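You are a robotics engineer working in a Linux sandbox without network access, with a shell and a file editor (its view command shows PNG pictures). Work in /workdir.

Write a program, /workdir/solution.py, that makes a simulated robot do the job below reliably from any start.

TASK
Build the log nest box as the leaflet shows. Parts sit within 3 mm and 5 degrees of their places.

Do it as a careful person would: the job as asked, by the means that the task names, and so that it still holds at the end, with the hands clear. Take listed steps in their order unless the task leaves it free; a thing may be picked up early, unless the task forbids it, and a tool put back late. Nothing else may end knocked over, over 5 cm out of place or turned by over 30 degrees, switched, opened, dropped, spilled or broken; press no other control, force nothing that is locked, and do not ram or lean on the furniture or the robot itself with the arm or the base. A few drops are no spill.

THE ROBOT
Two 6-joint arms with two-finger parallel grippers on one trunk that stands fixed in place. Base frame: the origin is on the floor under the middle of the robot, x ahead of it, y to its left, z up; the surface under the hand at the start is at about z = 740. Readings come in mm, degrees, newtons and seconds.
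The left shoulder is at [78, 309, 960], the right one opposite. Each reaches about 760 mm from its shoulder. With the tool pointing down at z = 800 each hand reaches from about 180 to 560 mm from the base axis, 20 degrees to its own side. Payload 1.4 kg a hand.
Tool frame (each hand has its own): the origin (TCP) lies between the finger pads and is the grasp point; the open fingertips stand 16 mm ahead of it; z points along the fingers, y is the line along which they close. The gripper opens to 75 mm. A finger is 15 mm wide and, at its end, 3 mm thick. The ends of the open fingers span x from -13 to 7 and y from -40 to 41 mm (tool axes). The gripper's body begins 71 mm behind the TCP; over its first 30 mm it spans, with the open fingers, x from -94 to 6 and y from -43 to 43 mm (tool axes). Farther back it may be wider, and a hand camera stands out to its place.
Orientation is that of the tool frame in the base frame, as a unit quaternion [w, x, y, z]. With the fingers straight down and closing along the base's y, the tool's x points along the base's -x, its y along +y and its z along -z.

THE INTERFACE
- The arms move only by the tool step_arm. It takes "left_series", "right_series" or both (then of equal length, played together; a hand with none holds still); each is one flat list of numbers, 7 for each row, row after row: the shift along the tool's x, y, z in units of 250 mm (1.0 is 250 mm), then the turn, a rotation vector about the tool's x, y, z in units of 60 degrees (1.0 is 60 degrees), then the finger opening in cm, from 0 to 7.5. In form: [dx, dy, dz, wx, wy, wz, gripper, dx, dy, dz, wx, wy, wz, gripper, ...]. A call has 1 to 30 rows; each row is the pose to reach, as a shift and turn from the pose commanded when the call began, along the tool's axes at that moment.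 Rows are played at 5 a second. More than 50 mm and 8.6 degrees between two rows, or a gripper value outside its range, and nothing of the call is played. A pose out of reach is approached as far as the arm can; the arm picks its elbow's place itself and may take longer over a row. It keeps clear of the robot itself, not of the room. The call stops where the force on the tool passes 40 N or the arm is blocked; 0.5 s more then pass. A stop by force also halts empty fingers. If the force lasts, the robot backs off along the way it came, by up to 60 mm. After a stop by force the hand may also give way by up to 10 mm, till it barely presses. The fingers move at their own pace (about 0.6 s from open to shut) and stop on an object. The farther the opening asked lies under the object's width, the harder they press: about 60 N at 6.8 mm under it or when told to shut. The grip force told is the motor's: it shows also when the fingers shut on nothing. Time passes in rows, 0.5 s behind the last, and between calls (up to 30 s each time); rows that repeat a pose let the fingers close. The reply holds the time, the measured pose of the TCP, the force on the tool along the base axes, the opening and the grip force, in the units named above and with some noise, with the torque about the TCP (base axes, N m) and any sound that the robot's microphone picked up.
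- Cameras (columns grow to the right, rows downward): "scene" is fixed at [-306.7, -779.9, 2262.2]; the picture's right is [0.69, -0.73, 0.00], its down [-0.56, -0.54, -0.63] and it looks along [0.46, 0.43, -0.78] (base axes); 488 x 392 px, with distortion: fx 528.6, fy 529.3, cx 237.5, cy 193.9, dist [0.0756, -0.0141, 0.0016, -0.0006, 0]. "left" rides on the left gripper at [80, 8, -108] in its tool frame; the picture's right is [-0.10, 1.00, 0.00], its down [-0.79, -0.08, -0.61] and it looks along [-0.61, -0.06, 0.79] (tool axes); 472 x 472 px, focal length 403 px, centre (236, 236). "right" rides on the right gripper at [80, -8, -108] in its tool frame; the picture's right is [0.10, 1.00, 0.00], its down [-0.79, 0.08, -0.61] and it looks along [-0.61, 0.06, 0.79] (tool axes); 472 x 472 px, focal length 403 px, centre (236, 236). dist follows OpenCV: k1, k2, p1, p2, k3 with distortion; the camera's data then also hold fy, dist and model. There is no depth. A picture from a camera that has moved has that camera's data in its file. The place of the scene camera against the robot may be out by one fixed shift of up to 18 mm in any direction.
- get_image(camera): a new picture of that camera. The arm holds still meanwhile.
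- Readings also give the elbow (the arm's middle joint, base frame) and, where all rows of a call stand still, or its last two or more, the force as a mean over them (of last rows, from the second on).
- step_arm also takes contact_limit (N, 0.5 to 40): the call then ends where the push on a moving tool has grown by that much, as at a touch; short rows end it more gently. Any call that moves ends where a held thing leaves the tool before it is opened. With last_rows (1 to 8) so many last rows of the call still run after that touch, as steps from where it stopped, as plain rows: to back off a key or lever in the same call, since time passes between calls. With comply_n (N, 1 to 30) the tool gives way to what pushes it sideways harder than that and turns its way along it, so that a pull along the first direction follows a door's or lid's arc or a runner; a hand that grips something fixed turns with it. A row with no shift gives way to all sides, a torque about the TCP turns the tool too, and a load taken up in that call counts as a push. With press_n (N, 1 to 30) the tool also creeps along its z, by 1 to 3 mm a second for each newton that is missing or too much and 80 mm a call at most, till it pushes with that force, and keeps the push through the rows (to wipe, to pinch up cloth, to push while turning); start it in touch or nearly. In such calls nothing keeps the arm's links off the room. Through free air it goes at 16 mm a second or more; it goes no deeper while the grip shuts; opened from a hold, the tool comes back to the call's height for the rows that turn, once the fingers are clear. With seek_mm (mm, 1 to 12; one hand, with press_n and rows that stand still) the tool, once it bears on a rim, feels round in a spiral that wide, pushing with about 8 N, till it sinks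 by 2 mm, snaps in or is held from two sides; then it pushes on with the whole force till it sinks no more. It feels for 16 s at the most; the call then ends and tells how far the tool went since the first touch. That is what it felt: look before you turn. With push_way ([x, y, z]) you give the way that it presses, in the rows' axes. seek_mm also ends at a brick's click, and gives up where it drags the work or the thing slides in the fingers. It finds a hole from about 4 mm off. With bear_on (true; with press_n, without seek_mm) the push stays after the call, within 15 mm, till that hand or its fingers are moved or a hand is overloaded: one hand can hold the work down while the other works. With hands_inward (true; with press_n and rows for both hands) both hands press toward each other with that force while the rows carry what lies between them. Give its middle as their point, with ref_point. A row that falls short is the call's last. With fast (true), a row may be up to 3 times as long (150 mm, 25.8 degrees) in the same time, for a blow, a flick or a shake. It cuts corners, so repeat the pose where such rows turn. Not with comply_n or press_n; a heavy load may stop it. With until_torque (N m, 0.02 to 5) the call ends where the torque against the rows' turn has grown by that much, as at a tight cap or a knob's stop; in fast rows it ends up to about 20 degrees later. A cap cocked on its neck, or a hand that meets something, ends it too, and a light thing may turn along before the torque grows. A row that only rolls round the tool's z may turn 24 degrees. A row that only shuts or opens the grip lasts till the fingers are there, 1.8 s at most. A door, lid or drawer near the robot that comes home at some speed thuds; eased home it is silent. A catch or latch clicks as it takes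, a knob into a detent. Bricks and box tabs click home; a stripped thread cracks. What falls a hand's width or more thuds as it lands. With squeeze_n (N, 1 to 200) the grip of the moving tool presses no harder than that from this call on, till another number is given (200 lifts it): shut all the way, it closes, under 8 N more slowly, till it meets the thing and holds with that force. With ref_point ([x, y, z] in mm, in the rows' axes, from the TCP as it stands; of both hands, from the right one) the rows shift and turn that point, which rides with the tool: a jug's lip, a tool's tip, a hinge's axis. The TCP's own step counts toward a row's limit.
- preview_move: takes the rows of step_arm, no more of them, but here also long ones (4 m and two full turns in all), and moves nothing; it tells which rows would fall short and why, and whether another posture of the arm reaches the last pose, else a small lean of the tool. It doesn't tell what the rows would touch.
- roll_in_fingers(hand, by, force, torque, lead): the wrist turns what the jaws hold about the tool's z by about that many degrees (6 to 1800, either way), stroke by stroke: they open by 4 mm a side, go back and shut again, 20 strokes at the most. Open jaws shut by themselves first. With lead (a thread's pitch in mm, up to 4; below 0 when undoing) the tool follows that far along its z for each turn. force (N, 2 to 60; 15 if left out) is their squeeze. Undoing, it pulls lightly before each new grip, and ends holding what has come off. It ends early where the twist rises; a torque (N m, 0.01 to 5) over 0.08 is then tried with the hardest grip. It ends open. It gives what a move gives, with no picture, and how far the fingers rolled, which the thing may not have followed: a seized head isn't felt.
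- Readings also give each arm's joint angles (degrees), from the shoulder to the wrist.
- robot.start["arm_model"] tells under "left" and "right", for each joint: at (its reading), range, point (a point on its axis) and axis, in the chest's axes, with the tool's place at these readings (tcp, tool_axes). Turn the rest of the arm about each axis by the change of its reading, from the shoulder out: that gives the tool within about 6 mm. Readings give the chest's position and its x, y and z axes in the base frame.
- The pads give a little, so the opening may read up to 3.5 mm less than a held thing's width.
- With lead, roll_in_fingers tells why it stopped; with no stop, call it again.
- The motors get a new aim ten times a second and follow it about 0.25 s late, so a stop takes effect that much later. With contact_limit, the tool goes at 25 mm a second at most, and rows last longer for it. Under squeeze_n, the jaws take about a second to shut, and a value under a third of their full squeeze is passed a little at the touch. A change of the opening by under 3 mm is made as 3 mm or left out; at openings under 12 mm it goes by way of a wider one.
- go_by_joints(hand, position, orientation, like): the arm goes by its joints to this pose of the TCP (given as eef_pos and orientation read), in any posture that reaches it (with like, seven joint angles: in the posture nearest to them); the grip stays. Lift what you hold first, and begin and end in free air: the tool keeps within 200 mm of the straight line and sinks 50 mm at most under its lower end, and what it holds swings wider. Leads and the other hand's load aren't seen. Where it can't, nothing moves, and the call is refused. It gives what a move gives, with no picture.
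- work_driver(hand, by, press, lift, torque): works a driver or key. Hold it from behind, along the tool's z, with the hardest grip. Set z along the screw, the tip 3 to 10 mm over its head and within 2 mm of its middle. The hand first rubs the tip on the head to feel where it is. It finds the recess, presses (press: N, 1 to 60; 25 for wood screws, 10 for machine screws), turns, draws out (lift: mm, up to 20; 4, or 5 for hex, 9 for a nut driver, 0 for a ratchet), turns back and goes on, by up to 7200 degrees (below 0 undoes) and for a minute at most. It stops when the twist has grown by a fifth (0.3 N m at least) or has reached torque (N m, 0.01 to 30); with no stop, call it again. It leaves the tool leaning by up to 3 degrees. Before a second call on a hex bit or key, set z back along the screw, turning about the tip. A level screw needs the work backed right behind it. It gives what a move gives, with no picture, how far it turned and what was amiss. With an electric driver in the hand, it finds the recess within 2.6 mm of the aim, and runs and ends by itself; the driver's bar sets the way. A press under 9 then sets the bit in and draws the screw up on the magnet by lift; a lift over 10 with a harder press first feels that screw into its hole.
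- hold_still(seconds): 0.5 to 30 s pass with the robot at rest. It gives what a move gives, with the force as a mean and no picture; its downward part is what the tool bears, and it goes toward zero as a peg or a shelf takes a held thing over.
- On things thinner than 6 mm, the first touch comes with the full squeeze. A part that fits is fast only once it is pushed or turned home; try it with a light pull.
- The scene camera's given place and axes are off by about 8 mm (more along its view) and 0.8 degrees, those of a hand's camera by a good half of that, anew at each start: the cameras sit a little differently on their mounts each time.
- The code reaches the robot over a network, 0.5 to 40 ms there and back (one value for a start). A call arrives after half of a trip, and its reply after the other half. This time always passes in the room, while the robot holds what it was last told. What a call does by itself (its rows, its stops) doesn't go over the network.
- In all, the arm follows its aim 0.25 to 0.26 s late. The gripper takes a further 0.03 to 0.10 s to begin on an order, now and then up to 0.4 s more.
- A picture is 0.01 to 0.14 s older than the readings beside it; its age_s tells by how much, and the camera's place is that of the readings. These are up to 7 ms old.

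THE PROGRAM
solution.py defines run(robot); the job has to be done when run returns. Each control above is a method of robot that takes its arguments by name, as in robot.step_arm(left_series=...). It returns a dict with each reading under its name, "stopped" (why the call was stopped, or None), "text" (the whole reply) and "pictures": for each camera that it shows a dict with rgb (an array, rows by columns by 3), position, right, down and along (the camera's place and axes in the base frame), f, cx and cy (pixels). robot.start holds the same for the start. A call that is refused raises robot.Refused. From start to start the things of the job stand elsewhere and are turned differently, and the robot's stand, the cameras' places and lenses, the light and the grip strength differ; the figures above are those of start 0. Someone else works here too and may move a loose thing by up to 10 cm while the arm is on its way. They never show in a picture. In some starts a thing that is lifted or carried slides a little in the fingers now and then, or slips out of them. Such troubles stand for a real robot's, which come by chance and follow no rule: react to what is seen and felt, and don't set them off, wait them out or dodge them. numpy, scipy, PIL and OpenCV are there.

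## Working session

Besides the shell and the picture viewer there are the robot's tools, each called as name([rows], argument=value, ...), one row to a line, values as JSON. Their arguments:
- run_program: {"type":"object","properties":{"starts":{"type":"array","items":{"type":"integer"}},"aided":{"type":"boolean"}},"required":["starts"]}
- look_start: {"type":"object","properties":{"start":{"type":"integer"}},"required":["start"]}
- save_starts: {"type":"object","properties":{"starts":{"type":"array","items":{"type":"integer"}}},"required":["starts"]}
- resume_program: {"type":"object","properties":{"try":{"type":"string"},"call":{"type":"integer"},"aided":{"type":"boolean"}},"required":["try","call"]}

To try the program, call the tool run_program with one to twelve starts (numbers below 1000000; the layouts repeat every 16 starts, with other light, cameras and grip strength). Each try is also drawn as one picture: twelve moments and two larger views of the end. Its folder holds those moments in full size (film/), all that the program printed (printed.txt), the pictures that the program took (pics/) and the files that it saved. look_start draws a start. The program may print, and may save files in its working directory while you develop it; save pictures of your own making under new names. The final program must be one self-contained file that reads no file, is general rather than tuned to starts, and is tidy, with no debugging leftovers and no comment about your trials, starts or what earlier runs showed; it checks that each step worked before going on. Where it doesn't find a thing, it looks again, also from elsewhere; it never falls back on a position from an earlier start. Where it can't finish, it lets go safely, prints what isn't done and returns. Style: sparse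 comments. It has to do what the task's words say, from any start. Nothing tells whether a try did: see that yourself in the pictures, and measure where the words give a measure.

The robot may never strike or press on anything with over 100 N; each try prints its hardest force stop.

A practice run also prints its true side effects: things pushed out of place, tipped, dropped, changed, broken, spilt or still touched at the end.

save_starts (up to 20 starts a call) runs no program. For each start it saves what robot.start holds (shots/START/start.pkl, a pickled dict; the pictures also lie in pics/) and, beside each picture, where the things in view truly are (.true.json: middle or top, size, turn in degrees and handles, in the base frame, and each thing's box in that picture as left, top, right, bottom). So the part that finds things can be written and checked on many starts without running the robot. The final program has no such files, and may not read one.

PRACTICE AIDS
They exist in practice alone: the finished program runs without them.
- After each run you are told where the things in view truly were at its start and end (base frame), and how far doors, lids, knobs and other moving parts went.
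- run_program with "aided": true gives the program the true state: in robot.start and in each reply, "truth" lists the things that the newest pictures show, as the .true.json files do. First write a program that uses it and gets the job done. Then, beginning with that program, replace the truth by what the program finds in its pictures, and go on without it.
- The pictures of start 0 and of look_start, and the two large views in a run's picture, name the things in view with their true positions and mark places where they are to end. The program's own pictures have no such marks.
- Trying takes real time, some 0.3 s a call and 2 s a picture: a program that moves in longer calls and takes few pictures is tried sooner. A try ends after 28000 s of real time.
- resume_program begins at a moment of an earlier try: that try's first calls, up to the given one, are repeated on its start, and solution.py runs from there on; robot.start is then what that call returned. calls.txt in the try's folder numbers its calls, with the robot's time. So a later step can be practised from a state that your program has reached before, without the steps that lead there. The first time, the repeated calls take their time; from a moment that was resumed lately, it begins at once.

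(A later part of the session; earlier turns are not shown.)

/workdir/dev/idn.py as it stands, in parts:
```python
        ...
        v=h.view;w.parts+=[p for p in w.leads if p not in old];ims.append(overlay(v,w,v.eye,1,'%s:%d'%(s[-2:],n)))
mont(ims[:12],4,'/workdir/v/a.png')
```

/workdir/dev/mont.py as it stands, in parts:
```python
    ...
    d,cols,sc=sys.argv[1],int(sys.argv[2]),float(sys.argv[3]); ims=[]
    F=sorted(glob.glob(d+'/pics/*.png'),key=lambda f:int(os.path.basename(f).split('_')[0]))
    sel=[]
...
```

run_program(starts=[100,101,102,103,104,105,106,107,108,109,110,111])

```text
start 100: the program ran to its end; ended at 564 s after 317 calls; force stops 0; side effects: none; picture: runs/020_start100/film.png
truly, at the start (base frame, mm): nest box floor middle [575.0, 44.0, 755.0], turned -93.0 degrees; long log middle [350.0, 242.0, 754.0], turned -87.0 degrees; long log middle [396.0, 267.0, 754.0], turned -93.0 degrees; short log middle [584.0, -78.0, 754.0], turned 176.0 degrees; short log middle [445.0, -151.0, 754.0], turned -6.0 degrees; long log middle [450.0, 241.0, 754.0], turned -91.0 degrees; long log middle [568.0, 241.0, 754.0], turned -84.0 degrees; short log middle [431.0, -196.0, 754.0], turned 0.0 degrees; short log middle [530.0, -439.0, 754.0], turned 4.0 degrees; long log middle [709.0, 71.0, 754.0], turned 90.0 degrees; long log middle [619.0, 262.0, 754.0], turned -92.0 degrees; short log middle [462.0, -245.0, 754.0], turned 2.0 degrees; short log middle [410.0, -337.0, 754.0], turned 35.0 degrees; long log middle [716.0, 275.0, 754.0], turned -50.0 degrees; long log middle [374.0, -27.0, 754.0], turned 76.0 degrees; holed gable middle [478.0, 498.0, 772.0], turned -35.0 degrees
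truly, at the end (base frame, mm): nest box floor middle [447.0, 46.0, 755.0], turned -88.0 degrees; long log middle [445.0, 98.0, 770.0], turned 2.0 degrees; long log middle [449.0, -6.0, 798.0], turned -178.0 degrees; short log middle [509.0, 48.0, 784.0], turned -88.0 degrees; short log middle [385.0, 44.0, 784.0], turned 92.0 degrees; long log middle [445.0, 98.0, 798.0], turned 2.0 degrees; short log middle [509.0, 47.0, 812.0], turned 92.0 degrees; short log middle [386.0, 45.0, 840.0], turned 91.0 degrees; long log middle [739.0, 70.0, 749.0], turned 88.0 degrees; long log middle [446.0, 98.0, 826.0], turned 1.0 degrees; short log middle [385.0, 45.0, 812.0], turned 92.0 degrees; short log middle [510.0, 48.0, 840.0], turned 91.0 degrees; long log middle [448.0, -5.0, 854.0], turned 2.0 degrees; long log middle [448.0, -6.0, 826.0], turned 1.0 degrees; holed gable middle [478.0, 498.0, 772.0], turned -35.0 degrees; plain gable middle [616.0, 470.0, 772.0], turned -123.0 degrees
Stopped: the long log 8 could not be seated.
Not done: long log 8, plain gable, holed gable, ridge log, roof.

start 101: the program ran to its end; ended at 845 s after 504 calls; force stops 0; side effects: none; picture: runs/020_start101/film.png
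truly, at the start (base frame, mm): nest box floor middle [480.0, 0.0, 755.0], turned -90.0 degrees; long log middle [290.0, 190.0, 754.0], turned -64.0 degrees; long log middle [383.0, 520.0, 754.0], turned -35.0 degrees; short log middle [449.0, -118.0, 754.0], turned 7.0 degrees; short log middle [336.0, -230.0, 754.0], turned 17.0 degrees; long log middle [381.0, 210.0, 754.0], turned -92.0 degrees; long log middle [422.0, 229.0, 754.0], turned -93.0 degrees; short log middle [526.0, -464.0, 754.0], turned 171.0 degrees; short log middle [365.0, -306.0, 754.0], turned 167.0 degrees; long log middle [462.0, 213.0, 754.0], turned 89.0 degrees; long log middle [535.0, 219.0, 754.0], turned -80.0 degrees; short log middle [338.0, -360.0, 754.0], turned 1.0 degrees; short log middle [328.0, -523.0, 754.0], turned 102.0 degrees; long log middle [615.0, 151.0, 754.0], turned -97.0 degrees; long log middle [271.0, -88.0, 754.0], turned -104.0 degrees; holed gable middle [350.0, 384.0, 772.0], turned -24.0 degrees
truly, at the end (base frame, mm): nest box floor middle [410.0, -17.0, 755.0], turned -90.0 degrees; long log middle [410.0, -69.0, 798.0], turned -180.0 degrees; long log middle [411.0, -69.0, 853.0], turned 0.0 degrees; short log middle [348.0, -17.0, 839.0], turned 90.0 degrees; short log middle [472.0, -17.0, 784.0], turned 90.0 degrees; long log middle [410.0, -69.0, 770.0], turned -180.0 degrees; long log middle [410.0, 35.0, 798.0], turned -180.0 degrees; short log middle [348.0, -17.0, 812.0], turned -90.0 degrees; short log middle [348.0, -18.0, 784.0], turned -90.0 degrees; long log middle [411.0, 35.0, 770.0], turned 0.0 degrees; long log middle [411.0, 36.0, 825.0], turned 0.0 degrees; short log middle [472.0, -17.0, 812.0], turned 90.0 degrees; short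 log middle [472.0, -16.0, 839.0], turned -90.0 degrees; long log middle [410.0, 35.0, 853.0], turned 0.0 degrees; long log middle [410.0, -68.0, 825.0], turned 180.0 degrees; holed gable middle [349.0, -17.0, 885.0], turned -90.0 degrees
The nest box is built.

start 102: the program ran to its end; ended at 833 s after 500 calls; force stops 0; side effects: none; picture: runs/020_start102/film.png
truly, at the start (base frame, mm): nest box floor middle [471.0, -122.0, 755.0], turned -79.0 degrees; long log middle [218.0, 166.0, 754.0], turned -92.0 degrees; long log middle [266.0, 173.0, 754.0], turned -96.0 degrees; short log middle [292.0, -254.0, 754.0], turned 4.0 degrees; short log middle [341.0, -343.0, 754.0], turned -19.0 degrees; long log middle [321.0, 118.0, 754.0], turned -86.0 degrees; long log middle [370.0, 172.0, 754.0], turned -95.0 degrees; short log middle [279.0, -640.0, 754.0], turned 31.0 degrees; short log middle [312.0, -408.0, 754.0], turned -1.0 degrees; long log middle [451.0, 91.0, 754.0], turned -100.0 degrees; long log middle [522.0, 189.0, 754.0], turned -101.0 degrees; short log middle [259.0, -460.0, 754.0], turned -174.0 degrees; short log middle [269.0, -511.0, 754.0], turned -6.0 degrees; long log middle [584.0, 126.0, 754.0], turned -88.0 degrees; long log middle [230.0, -116.0, 754.0], turned -78.0 degrees; holed gable middle [269.0, 358.0, 772.0], turned -28.0 degrees
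truly, at the end (base frame, mm): nest box floor middle [407.0, -46.0, 755.0], turned -90.0 degrees; long log middle [407.0, 6.0, 853.0], turned 0.0 degrees; short log middle [345.0, -47.0, 784.0], turned 90.0 degrees; long log middle [408.0, 5.0, 825.0], turned 0.0 degrees; long log middle [407.0, 6.0, 770.0], turned 0.0 degrees; short log middle [469.0, -46.0, 839.0], turned -90.0 degrees; short log middle [469.0, -47.0, 812.0], turned -90.0 degrees; long log middle [407.0, 5.0, 798.0], turned 180.0 degrees; short log middle [345.0, -47.0, 812.0], turned -90.0 degrees; short log middle [346.0, -46.0, 839.0], turned 90.0 degrees; holed gable middle [346.0, -46.0, 885.0], turned -90.0 degrees; plain gable middle [470.0, -45.0, 885.0], turned -90.0 degrees; green roof middle [407.0, -45.0, 909.0], turned -90.0 degrees
The nest box is built.

start 103: the program ran to its end; ended at 860 s after 534 calls; force stops 0; side effects: none; picture: runs/020_start103/film.png
truly, at the start (base frame, mm): nest box floor middle [616.0, -115.0, 755.0], turned -96.0 degrees; long log middle [388.0, 144.0, 754.0], turned -99.0 degrees; long log middle [417.0, 397.0, 754.0], turned 34.0 degrees; short log middle [440.0, -318.0, 754.0], turned -127.0 degrees; short log middle [402.0, -212.0, 754.0], turned -2.0 degrees; long log middle [330.0, 190.0, 754.0], turned -91.0 degrees; long log middle [478.0, 160.0, 754.0], turned -66.0 degrees; short log middle [485.0, -655.0, 754.0], turned 128.0 degrees; short log middle [434.0, -415.0, 754.0], turned -6.0 degrees; long log middle [566.0, 138.0, 754.0], turned -92.0 degrees; long log middle [627.0, 140.0, 754.0], turned -88.0 degrees; short log middle [413.0, -457.0, 754.0], turned 0.0 degrees; short log middle [527.0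, -510.0, 754.0], turned 0.0 degrees; long log middle [684.0, 103.0, 754.0], turned -89.0 degrees; long log middle [378.0, -54.0, 754.0], turned -83.0 degrees; holed gable middle [606.0, 319.0, 772.0], turned -163.0 degrees
truly, at the end (base frame, mm): nest box floor middle [439.0, -47.0, 755.0], turned -91.0 degrees; long log middle [440.0, 5.0, 825.0], turned -1.0 degrees; long log middle [437.0, -99.0, 825.0], turned -1.0 degrees; short log middle [377.0, -46.0, 784.0], turned -91.0 degrees; long log middle [440.0, 5.0, 770.0], turned -1.0 degrees; long log middle [438.0, -99.0, 770.0], turned -1.0 degrees; short log middle [376.0, -45.0, 839.0], turned -91.0 degrees; long log middle [438.0, -99.0, 798.0], turned -1.0 degrees; long log middle [437.0, -98.0, 853.0], turned -1.0 degrees; short log middle [377.0, -46.0, 812.0], turned 88.0 degrees; long log middle [440.0, 6.0, 853.0], turned -1.0 degrees; long log middle [440.0, 5.0, 798.0], turned -1.0 degrees; holed gable middle [377.0, -44.0, 885.0], turned 89.0 degrees; green roof middle [439.0, -46.0, 909.0], turned 89.0 degrees
The nest box is built.

start 104: the program ran to its end; ended at 892 s after 545 calls; force stops 0; side effects: none; picture: runs/020_start104/film.png
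truly, at the start (base frame, mm): nest box floor middle [534.0, -109.0, 755.0], turned -95.0 degrees; long log middle [305.0, 127.0, 754.0], turned -85.0 degrees; long log middle [380.0, 125.0, 754.0], turned -91.0 degrees; short log middle [450.0, -235.0, 754.0], turned 6.0 degrees; short log middle [381.0, -296.0, 754.0], turned -1.0 degrees; long log middle [427.0, 132.0, 754.0], turned -93.0 degrees; long log middle [677.0, 220.0, 754.0], turned 86.0 degrees; short log middle [384.0, -353.0, 754.0], turned -1.0 degrees; short log middle [406.0, -401.0, 754.0], turned -8.0 degrees; long log middle [523.0, 306.0, 754.0], turned -78.0 degrees; long log middle [542.0, 90.0, 754.0], turned -106.0 degrees; short log middle [386.0, -495.0, 754.0], turned 1.0 degrees; short log middle [284.0, -440.0, 754.0], turned -89.0 degrees; long log middle [609.0, 160.0, 754.0], turned -94.0 degrees; long log middle [381.0, 14.0, 754.0], turned -1.0 degrees; holed gable middle [341.0, 303.0, 772.0], turned 61.0 degrees
truly, at the end (base frame, mm): nest box floor middle [455.0, -65.0, 755.0], turned -91.0 degrees; long log middle [455.0, -118.0, 770.0], turned 179.0 degrees; long log middle [454.0, -118.0, 825.0], turned -1.0 degrees; short log middle [518.0, -67.0, 784.0], turned 89.0 degrees; short log middle [394.0, -65.0, 784.0], turned 89.0 degrees; long log middle [457.0, -14.0, 770.0], turned -1.0 degrees; long log middle [454.0, -117.0, 853.0], turned 178.0 degrees; short log middle [517.0, -67.0, 812.0], turned 89.0 degrees; short log middle [393.0, -64.0, 839.0], turned 89.0 degrees; long log middle [456.0, -14.0, 798.0], turned 179.0 degrees; long log middle [454.0, -118.0, 798.0], turned -1.0 degrees; short log middle [517.0, -67.0, 839.0], turned 89.0 degrees; short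 log middle [393.0, -65.0, 812.0], turned 89.0 degrees; long log middle [456.0, -13.0, 853.0], turned -2.0 degrees; long log middle [456.0, -14.0, 825.0], turned -1.0 degrees; holed gable middle [393.0, -63.0, 885.0], turned -92.0 degrees
The nest box is built.

start 105: the program ran to its end; ended at 720 s after 429 calls; force stops 0; side effects: none; picture: runs/020_start105/film.png
truly, at the start (base frame, mm): nest box floor middle [451.0, -80.0, 755.0], turned -93.0 degrees; long log middle [283.0, 145.0, 754.0], turned -95.0 degrees; long log middle [424.0, 60.0, 754.0], turned 1.0 degrees; short log middle [198.0, 159.0, 754.0], turned 89.0 degrees; short log middle [289.0, -260.0, 754.0], turned -2.0 degrees; long log middle [328.0, 199.0, 754.0], turned -91.0 degrees; long log middle [384.0, 225.0, 754.0], turned -89.0 degrees; short log middle [284.0, -304.0, 754.0], turned -6.0 degrees; short log middle [315.0, -428.0, 754.0], turned -165.0 degrees; long log middle [430.0, 175.0, 754.0], turned -89.0 degrees; long log middle [611.0, 37.0, 754.0], turned 88.0 degrees; short log middle [379.0, -512.0, 754.0], turned -163.0 degrees; short log middle [286.0, -359.0, 754.0], turned -7.0 degrees; long log middle [557.0, 124.0, 754.0], turned 102.0 degrees; long log middle [233.0, -75.0, 754.0], turned -91.0 degrees; holed gable middle [307.0, 428.0, 772.0], turned -157.0 degrees
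truly, at the end (base frame, mm): nest box floor middle [408.0, -34.0, 755.0], turned -92.0 degrees; short log middle [346.0, -32.0, 839.0], turned 88.0 degrees; long log middle [409.0, 17.0, 798.0], turned -2.0 degrees; long log middle [406.0, -86.0, 825.0], turned -2.0 degrees; long log middle [410.0, 18.0, 825.0], turned 178.0 degrees; short log middle [470.0, -36.0, 839.0], turned -92.0 degrees; long log middle [410.0, 18.0, 770.0], turned 178.0 degrees; holed gable middle [346.0, -32.0, 885.0], turned 88.0 degrees; plain gable middle [470.0, -37.0, 885.0], turned 88.0 degrees; green roof middle [408.0, -34.0, 909.0], turned -92.0 degrees
The nest box is built.

start 106: the program ran to its end; ended at 794 s after 463 calls; force stops 0; side effects: none; picture: runs/020_start106/film.png
truly, at the start (base frame, mm): nest box floor middle [480.0, -50.0, 755.0], turned -90.0 degrees; long log middle [289.0, 194.0, 754.0], turned -90.0 degrees; long log middle [327.0, 170.0, 754.0], turned -92.0 degrees; short log middle [338.0, -169.0, 754.0], turned -85.0 degrees; short log middle [649.0, -19.0, 754.0], turned -79.0 degrees; long log middle [372.0, 142.0, 754.0], turned -95.0 degrees; long log middle [418.0, 165.0, 754.0], turned -89.0 degrees; short log middle [349.0, -305.0, 754.0], turned 0.0 degrees; short log middle [385.0, -352.0, 754.0], turned -2.0 degrees; long log middle [472.0, 143.0, 754.0], turned -85.0 degrees; long log middle [547.0, 186.0, 754.0], turned -101.0 degrees; short log middle [381.0, -407.0, 754.0], turned -14.0 degrees; short log middle [364.0, -522.0, 754.0], turned 123.0 degrees; long log middle [597.0, 254.0, 754.0], turned -89.0 degrees; holed gable middle [463.0, 367.0, 772.0], turned 103.0 degrees; plain gable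 middle [591.0, 391.0, 772.0], turned 165.0 degrees
truly, at the end (base frame, mm): nest box floor middle [421.0, -55.0, 755.0], turned -89.0 degrees; long log middle [423.0, -106.0, 853.0], turned 1.0 degrees; long log middle [423.0, -107.0, 825.0], turned 1.0 degrees; short log middle [484.0, -53.0, 839.0], turned -89.0 degrees; short log middle [360.0, -56.0, 839.0], turned -89.0 degrees; long log middle [420.0, -3.0, 770.0], turned -179.0 degrees; long log middle [420.0, -3.0, 798.0], turned 2.0 degrees; short log middle [359.0, -57.0, 784.0], turned 91.0 degrees; long log middle [422.0, -107.0, 798.0], turned 1.0 degrees; long log middle [421.0, -3.0, 825.0], turned -179.0 degrees; short log middle [483.0, -54.0, 812.0], turned 91.0 degrees; short log middle [359.0, -56.0, 812.0], turned -89.0 degrees; long log middle [421.0, -3.0, 853.0], turned 1.0 degrees; long log middle [422.0, -107.0, 770.0], turned -179.0 degrees; holed gable middle [360.0, -56.0, 885.0], turned -89.0 degrees; plain gable middle [484.0, -53.0, 885.0], turned 91.0 degrees
The nest box is built.

start 107: the program ran to its end; ended at 919 s after 535 calls; force stops 0; side effects: none; picture: runs/020_start107/film.png
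truly, at the start (base frame, mm): nest box floor middle [543.0, 66.0, 755.0], turned -89.0 degrees; long log middle [359.0, 453.0, 754.0], turned 102.0 degrees; long log middle [339.0, 258.0, 754.0], turned 79.0 degrees; short log middle [396.0, -110.0, 754.0], turned -4.0 degrees; short log middle [391.0, -155.0, 754.0], turned -4.0 degrees; long log middle [434.0, 282.0, 754.0], turned -93.0 degrees; long log middle [490.0, 270.0, 754.0], turned -92.0 degrees; short log middle [388.0, -197.0, 754.0], turned 3.0 degrees; short log middle [377.0, -252.0, 754.0], turned -11.0 degrees; long log middle [579.0, 276.0, 754.0], turned -88.0 degrees; long log middle [694.0, 243.0, 754.0], turned 79.0 degrees; short log middle [524.0, -170.0, 754.0], turned -112.0 degrees; short log middle [413.0, -425.0, 754.0], turned -150.0 degrees; long log middle [627.0, 280.0, 754.0], turned -84.0 degrees; long log middle [316.0, 61.0, 754.0], turned -80.0 degrees; holed gable middle [546.0, 437.0, 772.0], turned -5.0 degrees
truly, at the end (base frame, mm): nest box floor middle [399.0, 42.0, 755.0], turned -87.0 degrees; long log middle [396.0, 93.0, 853.0], turned 3.0 degrees; long log middle [401.0, -11.0, 770.0], turned 3.0 degrees; short log middle [460.0, 43.0, 784.0], turned 93.0 degrees; short log middle [336.0, 38.0, 784.0], turned 93.0 degrees; long log middle [396.0, 93.0, 770.0], turned -177.0 degrees; long log middle [400.0, -12.0, 798.0], turned -177.0 degrees; short log middle [336.0, 37.0, 812.0], turned 92.0 degrees; short log middle [460.0, 44.0, 839.0], turned 93.0 degrees; long log middle [396.0, 92.0, 798.0], turned 3.0 degrees; long log middle [401.0, -11.0, 853.0], turned -177.0 degrees; short log middle [460.0, 43.0, 812.0], turned -87.0 degrees; short log middle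 [336.0, 38.0, 839.0], turned -87.0 degrees; long log middle [395.0, 92.0, 825.0], turned 3.0 degrees; long log middle [400.0, -12.0, 825.0], turned -177.0 degrees; holed gable middle [337.0, 39.0, 885.0], turned -87.0 degrees
The nest box is built.

start 108: the program ran to its end; ended at 706 s after 418 calls; force stops 0; side effects: none; picture: runs/020_start108/film.png
truly, at the start (base frame, mm): nest box floor middle [656.0, -115.0, 755.0], turned 96.0 degrees; long log middle [327.0, 242.0, 754.0], turned 86.0 degrees; long log middle [384.0, 153.0, 754.0], turned -88.0 degrees; short log middle [405.0, -206.0, 754.0], turned 1.0 degrees; short log middle [397.0, -257.0, 754.0], turned -5.0 degrees; long log middle [433.0, 183.0, 754.0], turned -84.0 degrees; long log middle [488.0, 141.0, 754.0], turned -94.0 degrees; short log middle [409.0, -304.0, 754.0], turned -1.0 degrees; short log middle [493.0, -436.0, 754.0], turned 78.0 degrees; long log middle [569.0, 341.0, 754.0], turned 144.0 degrees; long log middle [594.0, 172.0, 754.0], turned -140.0 degrees; short log middle [364.0, -376.0, 754.0], turned -22.0 degrees; short log middle [364.0, -504.0, 754.0], turned 136.0 degrees; long log middle [491.0, -85.0, 754.0], turned 111.0 degrees; long log middle [332.0, -53.0, 754.0], turned -86.0 degrees; holed gable middle [409.0, 373.0, 772.0], turned 96.0 degrees
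truly, at the end (base frame, mm): nest box floor middle [414.0, -54.0, 755.0], turned 88.0 degrees; long log middle [416.0, -2.0, 798.0], turned 178.0 degrees; long log middle [412.0, -106.0, 770.0], turned 178.0 degrees; short log middle [476.0, -56.0, 784.0], turned 88.0 degrees; long log middle [416.0, -2.0, 770.0], turned -2.0 degrees; long log middle [417.0, -1.0, 853.0], turned -2.0 degrees; short log middle [476.0, -56.0, 812.0], turned 88.0 degrees; short log middle [477.0, -55.0, 839.0], turned 88.0 degrees; long log middle [417.0, -1.0, 825.0], turned 178.0 degrees; long log middle [412.0, -106.0, 798.0], turned 178.0 degrees; short log middle [353.0, -51.0, 839.0], turned -92.0 degrees; long log middle [413.0, -105.0, 825.0], turned -2.0 degrees; long log middle [413.0, -105.0, 853.0], turned -2.0 degrees; holed gable middle [353.0, -51.0, 885.0], turned -92.0 degrees; plain gable middle [477.0, -55.0, 885.0], turned -92.0 degrees; green roof middle [415.0, -53.0, 909.0], turned 88.0 degrees
The nest box is built.

start 109: the program ran to its end; ended at 680 s after 404 calls; force stops 0; side effects: none; picture: runs/020_start109/film.png
truly, at the start (base frame, mm): nest box floor middle [492.0, 62.0, 755.0], turned -96.0 degrees; long log middle [336.0, 281.0, 754.0], turned -89.0 degrees; long log middle [383.0, 264.0, 754.0], turned -91.0 degrees; short log middle [414.0, -101.0, 754.0], turned -3.0 degrees; short log middle [409.0, -160.0, 754.0], turned 1.0 degrees; long log middle [435.0, 272.0, 754.0], turned -93.0 degrees; long log middle [479.0, 268.0, 754.0], turned -89.0 degrees; short log middle [410.0, -208.0, 754.0], turned 8.0 degrees; short log middle [417.0, -263.0, 754.0], turned 9.0 degrees; long log middle [524.0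, 260.0, 754.0], turned -93.0 degrees; long log middle [594.0, 271.0, 754.0], turned -99.0 degrees; short log middle [412.0, -316.0, 754.0], turned -3.0 degrees; short log middle [527.0, -401.0, 754.0], turned 13.0 degrees; long log middle [678.0, 232.0, 754.0], turned -110.0 degrees; long log middle [332.0, 22.0, 754.0], turned -95.0 degrees; holed gable middle [408.0, 465.0, 772.0], turned -67.0 degrees
truly, at the end (base frame, mm): nest box floor middle [430.0, 38.0, 755.0], turned -91.0 degrees; long log middle [430.0, -14.0, 825.0], turned 0.0 degrees; long log middle [429.0, -14.0, 770.0], turned -1.0 degrees; short log middle [492.0, 37.0, 784.0], turned -91.0 degrees; short log middle [368.0, 38.0, 784.0], turned 89.0 degrees; long log middle [431.0, 90.0, 770.0], turned 179.0 degrees; long log middle [430.0, -15.0, 798.0], turned -1.0 degrees; short log middle [493.0, 37.0, 812.0], turned 89.0 degrees; short log middle [369.0, 38.0, 812.0], turned 89.0 degrees; long log middle [431.0, 89.0, 798.0], turned -1.0 degrees; long log middle [431.0, 90.0, 825.0], turned 180.0 degrees; short log middle [493.0, 37.0, 839.0], turned 90.0 degrees; short log middle [369.0, 39.0, 839.0], turned 90.0 degrees; long log middle [431.0, 90.0, 853.0], turned 180.0 degrees; long log middle [430.0, -14.0, 853.0], turned 180.0 degrees; holed gable middle [368.0, 38.0, 885.0], turned -91.0 degrees
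The nest box is built.

start 110: the program ran to its end; ended at 1313 s after 795 calls; force stops 0; side effects: none; picture: runs/020_start110/film.png
truly, at the start (base frame, mm): nest box floor middle [430.0, 100.0, 755.0], turned -90.0 degrees; long log middle [301.0, 441.0, 754.0], turned -180.0 degrees; long log middle [242.0, 326.0, 754.0], turned -104.0 degrees; short log middle [403.0, -16.0, 754.0], turned -3.0 degrees; short log middle [277.0, -107.0, 754.0], turned -11.0 degrees; long log middle [299.0, 308.0, 754.0], turned -92.0 degrees; long log middle [375.0, 328.0, 754.0], turned -90.0 degrees; short log middle [316.0, -165.0, 754.0], turned 8.0 degrees; short log middle [275.0, -211.0, 754.0], turned -180.0 degrees; long log middle [433.0, 291.0, 754.0], turned 82.0 degrees; long log middle [373.0, 519.0, 754.0], turned 6.0 degrees; short log middle [332.0, -313.0, 754.0], turned 29.0 degrees; short log middle [306.0, -58.0, 754.0], turned 179.0 degrees; long log middle [527.0, 321.0, 754.0], turned -122.0 degrees; long log middle [209.0, 78.0, 754.0], turned -93.0 degrees; holed gable middle [221.0, 543.0, 772.0], turned 62.0 degrees
truly, at the end (base frame, mm): nest box floor middle [390.0, 64.0, 755.0], turned -90.0 degrees; long log middle [392.0, 11.0, 853.0], turned 180.0 degrees; short log middle [328.0, 64.0, 784.0], turned 90.0 degrees; long log middle [391.0, 116.0, 770.0], turned -180.0 degrees; short log middle [453.0, 65.0, 784.0], turned 90.0 degrees; long log middle [390.0, 116.0, 825.0], turned 0.0 degrees; short log middle [452.0, 64.0, 812.0], turned 90.0 degrees; short log middle [453.0, 63.0, 839.0], turned -90.0 degrees; long log middle [390.0, 116.0, 798.0], turned -180.0 degrees; long log middle [391.0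, 115.0, 853.0], turned 0.0 degrees; holed gable middle [433.0, 349.0, 772.0], turned 15.0 degrees; plain gable middle [431.0, 63.0, 876.0], turned -89.0 degrees; red ridge beam middle [431.0, -409.0, 749.0], turned 164.0 degrees; green roof middle [538.0, -226.0, 783.0], turned -156.0 degrees
Stopped: the plain gable could not be seated.
Not done: plain gable, holed gable, ridge log, roof.

start 111: the program ran to its end; ended at 810 s after 487 calls; force stops 0; side effects: none; picture: runs/020_start111/film.png
truly, at the start (base frame, mm): nest box floor middle [567.0, 91.0, 755.0], turned -84.0 degrees; long log middle [358.0, 354.0, 754.0], turned -96.0 degrees; long log middle [417.0, 294.0, 754.0], turned -81.0 degrees; short log middle [417.0, -55.0, 754.0], turned -6.0 degrees; short log middle [437.0, -116.0, 754.0], turned -8.0 degrees; long log middle [479.0, 328.0, 754.0], turned -85.0 degrees; long log middle [531.0, 299.0, 754.0], turned -97.0 degrees; short log middle [452.0, -211.0, 754.0], turned 4.0 degrees; short log middle [440.0, -405.0, 754.0], turned -148.0 degrees; long log middle [619.0, 333.0, 754.0], turned -78.0 degrees; long log middle [729.0, 118.0, 754.0], turned 87.0 degrees; short log middle [453.0, -260.0, 754.0], turned 6.0 degrees; short log middle [473.0, -319.0, 754.0], turned 9.0 degrees; long log middle [725.0, 328.0, 754.0], turned -85.0 degrees; long log middle [364.0, 67.0, 754.0], turned -84.0 degrees; holed gable middle [439.0, 500.0, 772.0], turned 162.0 degrees
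truly, at the end (base frame, mm): nest box floor middle [447.0, 51.0, 755.0], turned -88.0 degrees; long log middle [446.0, 103.0, 798.0], turned -178.0 degrees; long log middle [449.0, -1.0, 770.0], turned -178.0 degrees; short log middle [385.0, 49.0, 784.0], turned 92.0 degrees; short log middle [509.0, 53.0, 784.0], turned -88.0 degrees; long log middle [449.0, -1.0, 798.0], turned -178.0 degrees; long log middle [445.0, 103.0, 770.0], turned -178.0 degrees; short log middle [509.0, 53.0, 812.0], turned 92.0 degrees; short log middle [385.0, 50.0, 839.0], turned -88.0 degrees; long log middle [445.0, 103.0, 825.0], turned 2.0 degrees; long log middle [445.0, 104.0, 853.0], turned 2.0 degrees; short log middle [385.0, 49.0, 812.0], turned 92.0 degrees; short log middle [509.0, 54.0, 839.0], turned 92.0 degrees; long log middle [449.0, 0.0, 853.0], turned 2.0 degrees; long log middle [449.0, -1.0, 825.0], turned 2.0 degrees; holed gable middle [385.0, 50.0, 885.0], turned 92.0 degrees
The nest box is built.
```

View /workdir/runs/020_start110/film.png

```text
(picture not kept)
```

```bash
cd /workdir; ls runs/020_start100 runs/020_start100/pics | head -20; head -c 1500 runs/020_start100/calls.txt; cat dev/wrap.py
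```

```text
runs/020_start100:
calls.txt
film
film.png
pics
printed.txt
solution.py

runs/020_start100/pics:
000_left.json
000_left.png
000_right.json
000_right.png
000_scene.json
000_scene.png
004_left.json
004_left.png
007_left.json
007_left.png
009_left.json
1 0.9 s go_by_joints
2 2.1 s go_by_joints
3 3.8 s step_arm
4 3.8 s get_image
5 6.9 s step_arm
6 6.9 s get_image
7 9.3 s step_arm
8 9.3 s get_image
9 11.5 s step_arm
10 11.5 s get_image
11 13.5 s step_arm
12 15.2 s step_arm
13 15.3 s get_image
14 18.2 s step_arm
15 18.3 s get_image
16 20.6 s step_arm
17 20.6 s get_image
18 22.5 s step_arm
19 22.5 s get_image
20 26.2 s step_arm
21 26.2 s get_image
22 35.9 s step_arm
23 35.9 s get_image
24 37.9 s step_arm
25 38.8 s step_arm
26 40.2 s step_arm
27 40.2 s get_image
28 45.1 s step_arm
29 45.1 s get_image
30 47.0 s step_arm
31 48.3 s step_arm
32 49.7 s step_arm
33 49.7 s get_image
34 54.7 s step_arm
35 54.7 s get_image
36 56.5 s step_arm
37 57.4 s step_arm
38 58.8 s step_arm
39 58.8 s get_image
40 64.8 s step_arm
41 64.8 s get_image
42 66.6 s step_arm
43 67.5 s step_arm
44 68.8 s step_arm
45 68.9 s get_image
46 70.9 s step_arm
47 75.9 s step_arm
48 75.9 s get_image
49 77.9 s step_arm
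50 79.6 s step_arm
51 80.6 s step_arm
52 83.1 s step_arm
53 84.0 s step_arm
54 85.4 s step_arm
55 85.4 s get_image
56 92.4 s step_arm
57 92.4 s get_image
58 94.4 s step_arm
59 95.4 s step_arm
60 96.7 s step_arm
61 96.7 s get_image
62 102.2 s step_arm
63 102.3 s get_image
64 104.9 s step_arm
65 104.9 s get_image
66 110.7 s step_arm
67 110.8 s get_image
68 112.0 s step_arm
69 113.3 s step_arm
70 113.3 s get_image
71 118.3 s step_arm
72 118.3 s get_image
73 120.3 s step_arm
74 121.3 s step_arm
75 122.6 s step_arm
76 122.6 s get_image
77 128.5 s step_arm
78 

# ---- development wrapper
import pickle as _pk, time as _t, os as _os, sys as _sys, traceback as _tb
np.set_printoptions(precision=1,suppress=True,linewidth=200,legacy='1.25')
class Rec:
    def __init__(s,robot,n=0): s.r=robot;s.start=robot.start;s.Refused=robot.Refused;s.n=n;s.log=[];s.clock=0
    def __getattr__(s,name):
        def call(**kw):
            try: o=getattr(s.r,name)(**kw)
            except s.Refused as e: note('REFUSED',name,str(e)[:200]);raise
            s.n+=1;s.clock=o.get('clock',s.clock)
            if o.get('stopped'): note('STOP',o['stopped'],o['text'][-300:].replace('\n',' | '))
            c={k:v for k,v in o.items() if k!='pictures'};c['pictures']={h:{**p,'rgb':cv2.imencode('.png',p['rgb'])[1]} for h,p in o.get('pictures',{}).items()}
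            _pk.dump((name,kw,c),_LOG);_LOG.flush()
            return o
        return call
def note(*a):
    print('%d'%REC.n,*a,file=_NOTES,flush=True)
Camera.cast=property(lambda s:s.__dict__['cast'] if 'cast' in s.__dict__ else s.cast_sum/s.cast_weight,lambda s,v:s.__dict__.__setitem__('cast',v))
class _P(_pk.Pickler):
    def persistent_id(s,o):
        if isinstance(o,Rec): return 'robot'
        if isinstance(o,type) and globals().get(o.__name__) is o: return 'class:'+o.__name__
        if isinstance(o,Shape):
            for k,v in SHAPES.items():
                if v is o: return 'shape:'+k
class _U(_pk.Unpickler):
    def persistent_load(s,i): return REC if i=='robot' else SHAPES[i[6:]] if i.startswith('shape:') else globals()[i[6:]]
def checkpoint(b):
    note('checkpoint t=%.0f cpu=%.0f clock=%.0f'%(_t.time()-_T0,_t.process_time(),REC.clock))
    with open('ck_%04d.pkl'%REC.n,'wb') as f: _P(f).dump((b,RNG.bit_generator.state))
_look=Hand.look
def _predump(self,picture):
    import io,zlib,gc
    hs=[o for o in gc.get_objects() if type(o) is Hand];vs=[h.view for h in hs]
    for h in hs: h.view=None
    f=io.BytesIO();_P(f).dump((self,{**picture,'rgb':cv2.imencode('.png',picture['rgb'])[1]}))
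    for h,v in zip(hs,vs): h.view=v
    _os.makedirs('pre',exist_ok=True);open('pre/%04d.z'%REC.n,'wb').write(zlib.compress(f.getvalue(),1))
def _dlook(self,picture=None,*a,**k):
    picture=picture or self.snap();_predump(self,picture)
    _look(self,picture,*a,**k);v=self.view
    _pk.dump((REC.n,self.name,v.eye,v.quality,[(p.kind,p.pose,p.roll,type(p.parent).__name__,p.quality) for p in self.world.parts]),_VIEWS);_VIEWS.flush()
Hand.look=_dlook
_read=Hand.read
def _dread(self,reply):
    _read(self,reply);print(REC.n,self.name,*np.r_[self.aim,self.joints,self.sag,reply[self.name+'_ft_force']].round(3),file=_MOVES,flush=True)
Hand.read=_dread
_run=run
def run(robot):
    global _MOVES,REC,_LOG,_NOTES,_T0,_VIEWS
    _T0=_t.time();_MOVES=open('moves.txt','w');_LOG=open('log.pkl','wb');_NOTES=open('notes.txt','w');_VIEWS=open('views.pkl','wb');REC=Rec(robot)
    _pk.dump(robot.start,open('start.pkl','wb'))
    try:
        if RESUME:
            REC.n=int(RESUME[-8:-4]);note('resume',REC.n);b,st=_U(open(RESUME,'rb')).load();RNG.bit_generator.state=st;DEV(b) if DEV else b.carry_on()
        else: _run(REC)
    except Exception:
        note(_tb.format_exc());print(_tb.format_exc().splitlines()[-1])
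    note('END t=%.0f cpu=%.0f'%(_t.time()-_T0,_t.process_time()))
```

```bash
cd /workdir && awk '$2>560' runs/020_start110/calls.txt | awk '{printf "%s:%d%s ",$1,$2,substr($4,1,2)} END{print ""}' | cut -c1-6000; ls runs/020_start110/pics | grep png | tail -130 | tr '\n' ' ' | sed 's/.png//g'; cat runs/020_start110/pics/500*.json runs/020_start110/pics/501*.json 2>/dev/null | head -c 1200
```

```text
345:565st 346:565ge 347:567st 348:568st 349:569st 350:569ge 351:575st 352:575ge 353:577st 354:577ge 355:583st 356:583ge 357:584st 358:586st 359:586ge 360:590st 361:590ge 362:592st 363:593st 364:594st 365:594ge 366:600st 367:600ge 368:602st 369:602ge 370:608st 371:608ge 372:609st 373:612st 374:612ge 375:617st 376:617ge 377:618st 378:621st 379:621ge 380:624st 381:624ge 382:624ge 383:630st 384:630ge 385:630ge 386:631st 387:634st 388:634ge 389:634ge 390:640st 391:640ge 392:640ge 393:641st 394:644st 395:644ge 396:644ge 397:650st 398:650ge 399:650ge 400:651st 401:652st 402:652ge 403:652ge 404:656st 405:658st 406:658ge 407:661st 408:661ge 409:664st 410:667st 411:667ge 412:670st 413:670ge 414:673st 415:673ge 416:676st 417:679st 418:679ge 419:682st 420:682ge 421:684st 422:688st 423:688ge 424:691st 425:691ge 426:695st 427:695ge 428:701st 429:703st 430:703ge 431:705st 432:705ge 433:709st 434:711st 435:711ge 436:714st 437:717st 438:717ge 439:721st 440:721ge 441:725st 442:728st 443:728ge 444:730st 445:730ge 446:733st 447:733ge 448:737st 449:737ge 450:740st 451:741st 452:741ge 453:745st 454:745ge 455:748st 456:748ge 457:750st 458:750ge 459:753st 460:753ge 461:755st 462:755ge 463:760st 464:760ge 465:763st 466:763ge 467:766st 468:768st 469:768ge 470:769st 471:772st 472:772ge 473:777st 474:777ge 475:780st 476:783st 477:783ge 478:786st 479:786ge 480:791st 481:791ge 482:793st 483:793st 484:795st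 485:795ge 486:799st 487:799ge 488:800st 489:801st 490:803st 491:803ge 492:805st 493:808st 494:808ge 495:811st 496:811ge 497:814st 498:814ge 499:817st 500:817ge 501:821st 502:824st 503:824ge 504:828st 505:828ge 506:830st 507:830ge 508:834st 509:834ge 510:839st 511:842st 512:842ge 513:845st 514:845ge 515:850st 516:853st 517:853ge 518:856st 519:856ge 520:858st 521:861st 522:861ge 523:864st 524:864ge 525:866st 526:866ge 527:868st 528:868ge 529:870st 530:870ge 531:873st 532:873ge 533:876st 534:876ge 535:879st 536:879ge 537:883st 538:885st 539:885ge 540:888st 541:888ge 542:891st 543:891ge 544:893st 545:896st 546:896ge 547:899st 548:899ge 549:902st 550:902ge 551:907st 552:910st 553:910ge 554:912st 555:912ge 556:915st 557:918st 558:918ge 559:920st 560:923st 561:923ge 562:925st 563:925ge 564:928st 565:928ge 566:931st 567:931ge 568:934st 569:936st 570:936ge 571:938st 572:938ge 573:941st 574:944st 575:944ge 576:946st 577:946ge 578:949st 579:949ge 580:953st 581:955st 582:955ge 583:958st 584:958ge 585:962st 586:962ge 587:966st 588:968st 589:968ge 590:970st 591:970ge 592:973st 593:973ge 594:977st 595:979st 596:979ge 597:981st 598:981ge 599:983st 600:985st 601:985ge 602:988st 603:988ge 604:990st 605:993st 606:993ge 607:995st 608:995ge 609:999st 610:1002st 611:1002ge 612:1005st 613:1005ge 614:1008st 615:1008ge 616:1010st 617:1010ge 618:1012st 619:1015st 620:1015ge 621:1018st 622:1018ge 623:1022st 624:1022ge 625:1025st 626:1025ge 627:1028st 628:1028ge 629:1030st 630:1030ge 631:1031st 632:1033st 633:1033ge 634:1036st 635:1036ge 636:1038st 637:1041st 638:1041ge 639:1043st 640:1043ge 641:1045st 642:1045ge 643:1047st 644:1047ge 645:1052st 646:1054st 647:1054ge 648:1059st 649:1059ge 650:1062st 651:1062ge 652:1065st 653:1065ge 654:1070st 655:1073st 656:1073ge 657:1078st 658:1078ge 659:1082st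 660:1084st 661:1084ge 662:1088st 663:1088ge 664:1090st 665:1093st 666:1093ge 667:1096st 668:1099st 669:1099ge 670:1102st 671:1102ge 672:1105st 673:1107st 674:1107ge 675:1110st 676:1110ge 677:1113st 678:1113ge 679:1116st 680:1116ge 681:1119st 682:1119ge 683:1122st 684:1122ge 685:1128st 686:1130st 687:1130ge 688:1133st 689:1133ge 690:1135st 691:1135ge 692:1139st 693:1139ge 694:1142st 695:1142ge 696:1145st 697:1148st 698:1148ge 699:1151st 700:1152st 701:1152ge 702:1155st 703:1155ge 704:1158st 705:1160st 706:1160ge 707:1163st 708:1163ge 709:1165st 710:1165ge 711:1169st 712:1169ge 713:1172st 714:1172ge 715:1175st 716:1175ge 717:1177st 718:1177ge 719:1183st 720:1183ge 721:1187st 722:1188st 723:1188ge 724:1193st 725:1193ge 726:1196st 727:1199st 728:1199ge 729:1201st 730:1201ge 731:1208st 732:1208ge 733:1213st 734:1213ge 735:1214st 736:1214ge 737:1217st 738:1220st 739:1220ge 740:1224st 741:1227st 742:1227ge 743:1229st 744:1229ge 745:1232st 746:1232ge 747:1235st 748:1235ge 749:1238st 750:1240st 751:1240ge 752:1243st 753:1243ge 754:1246st 755:1246ge 756:1250st 757:1252st 758:1252ge 759:1254st 760:1254ge 761:1257st 762:1257ge 763:1259st 764:1259ge 765:1264st 766:1264ge 767:1267st 768:1267ge 769:1269st 770:1269ge 771:1274st 772:1275st 773:1275ge 774:1278st 775:1278ge 776:1280st 777:1283st 778:1283ge 779:1286st 780:1289st 781:1289ge 782:1292st 783:1294st 784:1294ge 785:1297st 786:1297ge 787:1299st 788:1299ge 789:1304st 790:1304ge 791:1307st 792:1307ge 793:1309st 794:1309ge 795:1312st 
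545_right 547_right 549_right 552_left 554_left 556_left 558_left 561_right 563_right 567_left 569_left 572_right 574_right 576_right 578_right 580_right 582_right 584_right 586_right 589_left 591_left 593_left 597_right 599_right 601_right 604_left 606_left 609_right 612_left 614_left 616_left 618_left 621_right 623_right 627_left 629_left 631_left 634_right 636_right 638_right 641_left 643_left 645_left 648_right 650_right 653_left 655_left 659_right 661_right 664_left 666_left 668_left 670_left 673_right 675_right 677_right 679_right 681_right 683_right 686_left 688_left 691_right 693_right 695_right 698_right 701_left 703_left 705_left 707_left 710_right 712_right 715_left 717_left 720_right 723_left 725_left 729_right 731_right 733_right 735_right 737_right 739_right 742_left 744_left 746_left 748_left 750_left 753_right 756_left 758_left 761_right 764_right 766_right 768_right 770_right 772_right 774_right 776_right 779_left 781_left 784_right 786_right 788_right 790_right 792_right 795_left 799_right 801_right 803_right 805_right 808_left 810_left 812_left 815_right 817_right 819_right 821_right 823_right 825_right 827_right 830_left 832_left 835_right 838_left 842_right 844_right 846_right 848_right 850_right 852_right {"position": [234.2, -268.6, 1039.7], "right": [0.76, 0.6292, -0.1631], "down": [0.6451, -0.6993, 0.308], "along": [0.0797, -0.3393, -0.9373], "f": 402.7, "cx": 236.0, "cy": 236.0, "age_s": 0.092}
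```

```bash
cd /workdir && cat > dev/fp.py <<'EOF'
# pictures of a final run by call number: python3 dev/fp.py run lo hi [cols] [size]  or  run c1,c2,...
import sys,glob,cv2,numpy as np
d=sys.argv[1]
calls=[l.split() for l in open(d+'/calls.txt')]
gi=[(int(c[0]),c[1]) for c in calls if c[3]=='get_image']
pics=[p for p in sorted(glob.glob(d+'/pics/*.png')) if '/000_' not in p]
assert len(gi)==len(pics),(len(gi),len(pics))
if ',' in sys.argv[2]: want=set(map(int,sys.argv[2].split(',')));a=sys.argv[3:]
else: want=range(int(sys.argv[2]),int(sys.argv[3])+1);a=sys.argv[4:]
cols=int(a[0]) if a else 5;S=int(a[1]) if len(a)>1 else 300
ims=[]
for (n,t),p in zip(gi,pics):
    if n in want:
        im=cv2.resize(cv2.imread(p),(S,S),interpolation=cv2.INTER_AREA);cv2.putText(im,'%d %s %ss'%(n,p.split('_')[-1][0],t),(3,16),0,0.5,(0,255,255),1);ims.append(im)
while len(ims)%cols: ims.append(ims[0]*0)
cv2.imwrite('/workdir/v/a.png',np.vstack([np.hstack(ims[i:i+cols]) for i in range(0,len(ims),cols)]))
EOF
python3 dev/fp.py runs/020_start110 359 408 5 300
```

```text
(no output)
```

View /workdir/v/a.png

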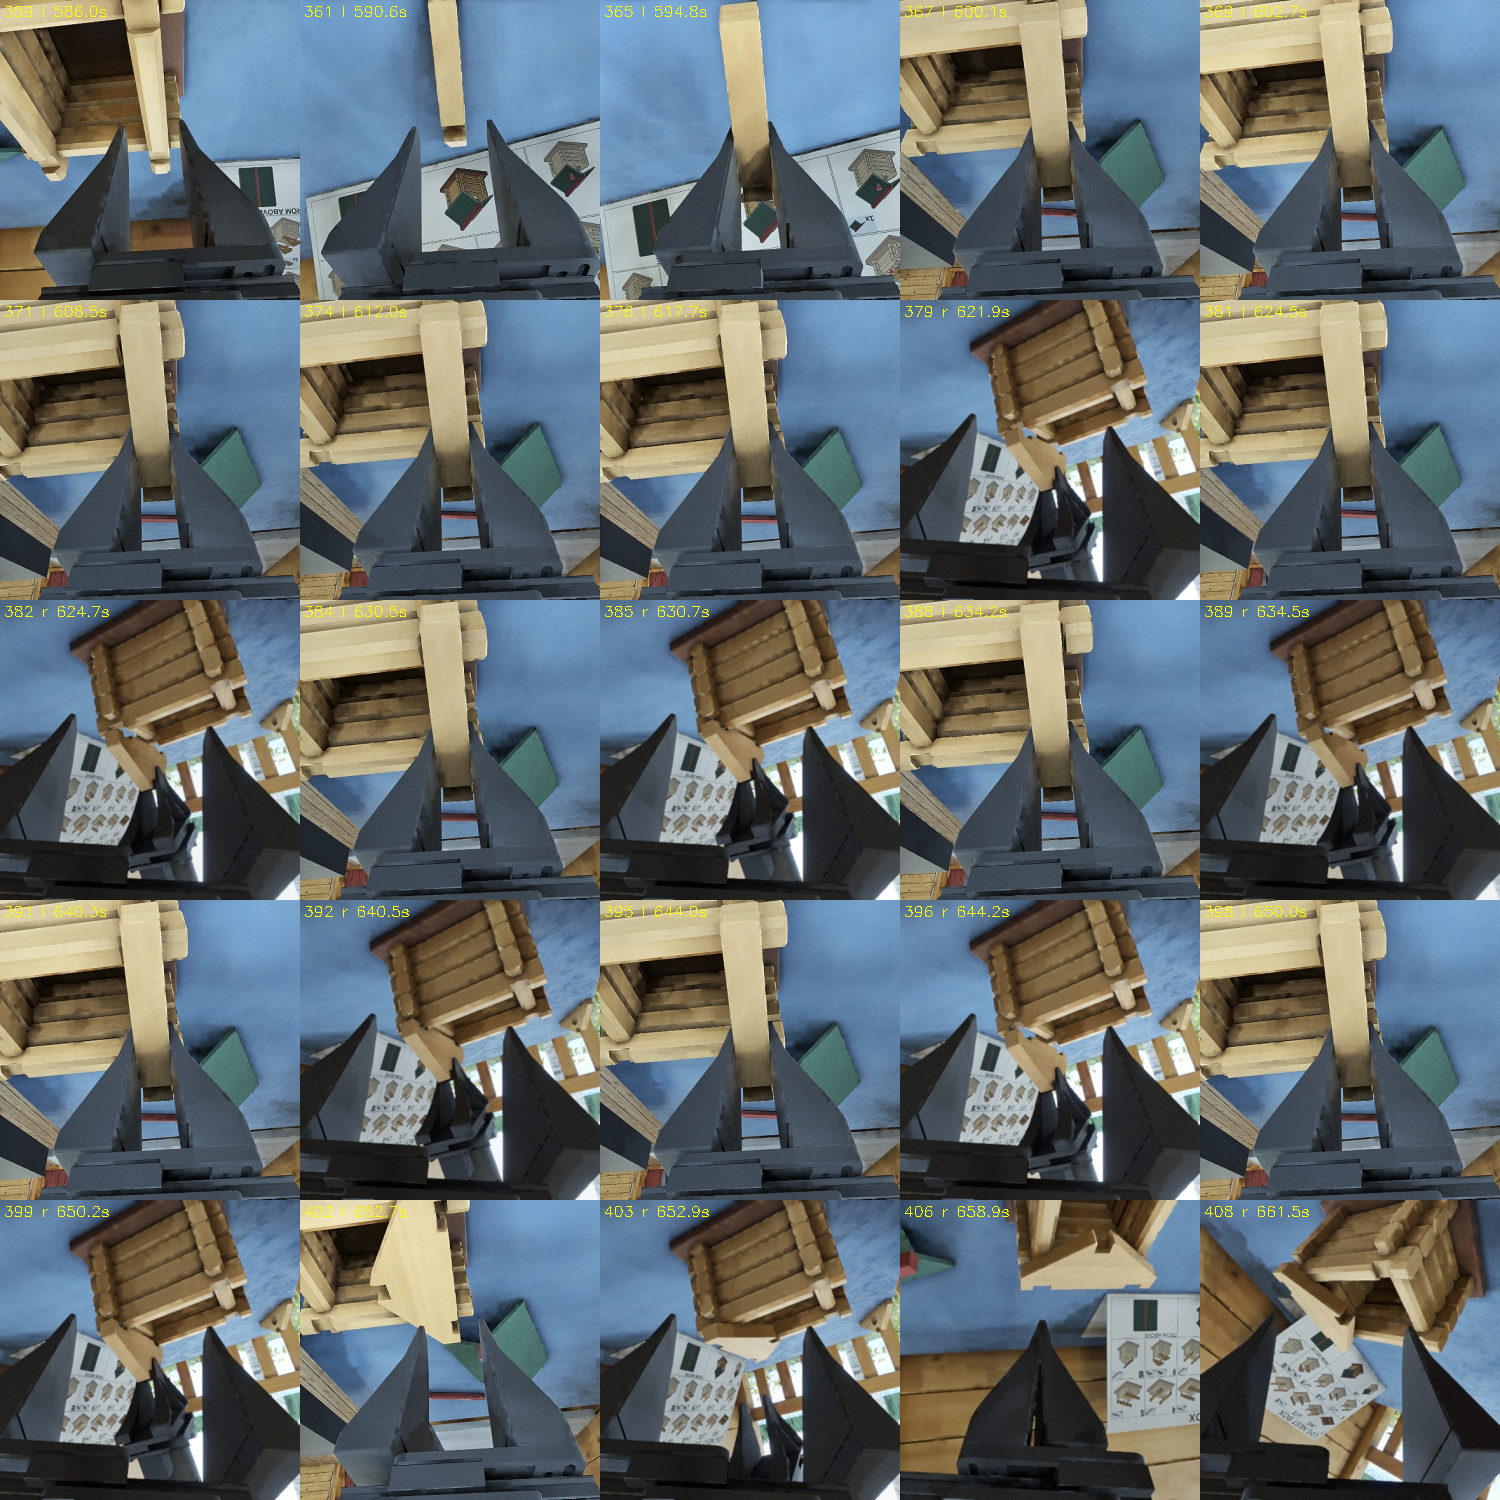

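```bash
cd /workdir && python3 dev/fp.py runs/020_start110 369,371,376,382,385,399 3 560
```

```text
(no output)
```

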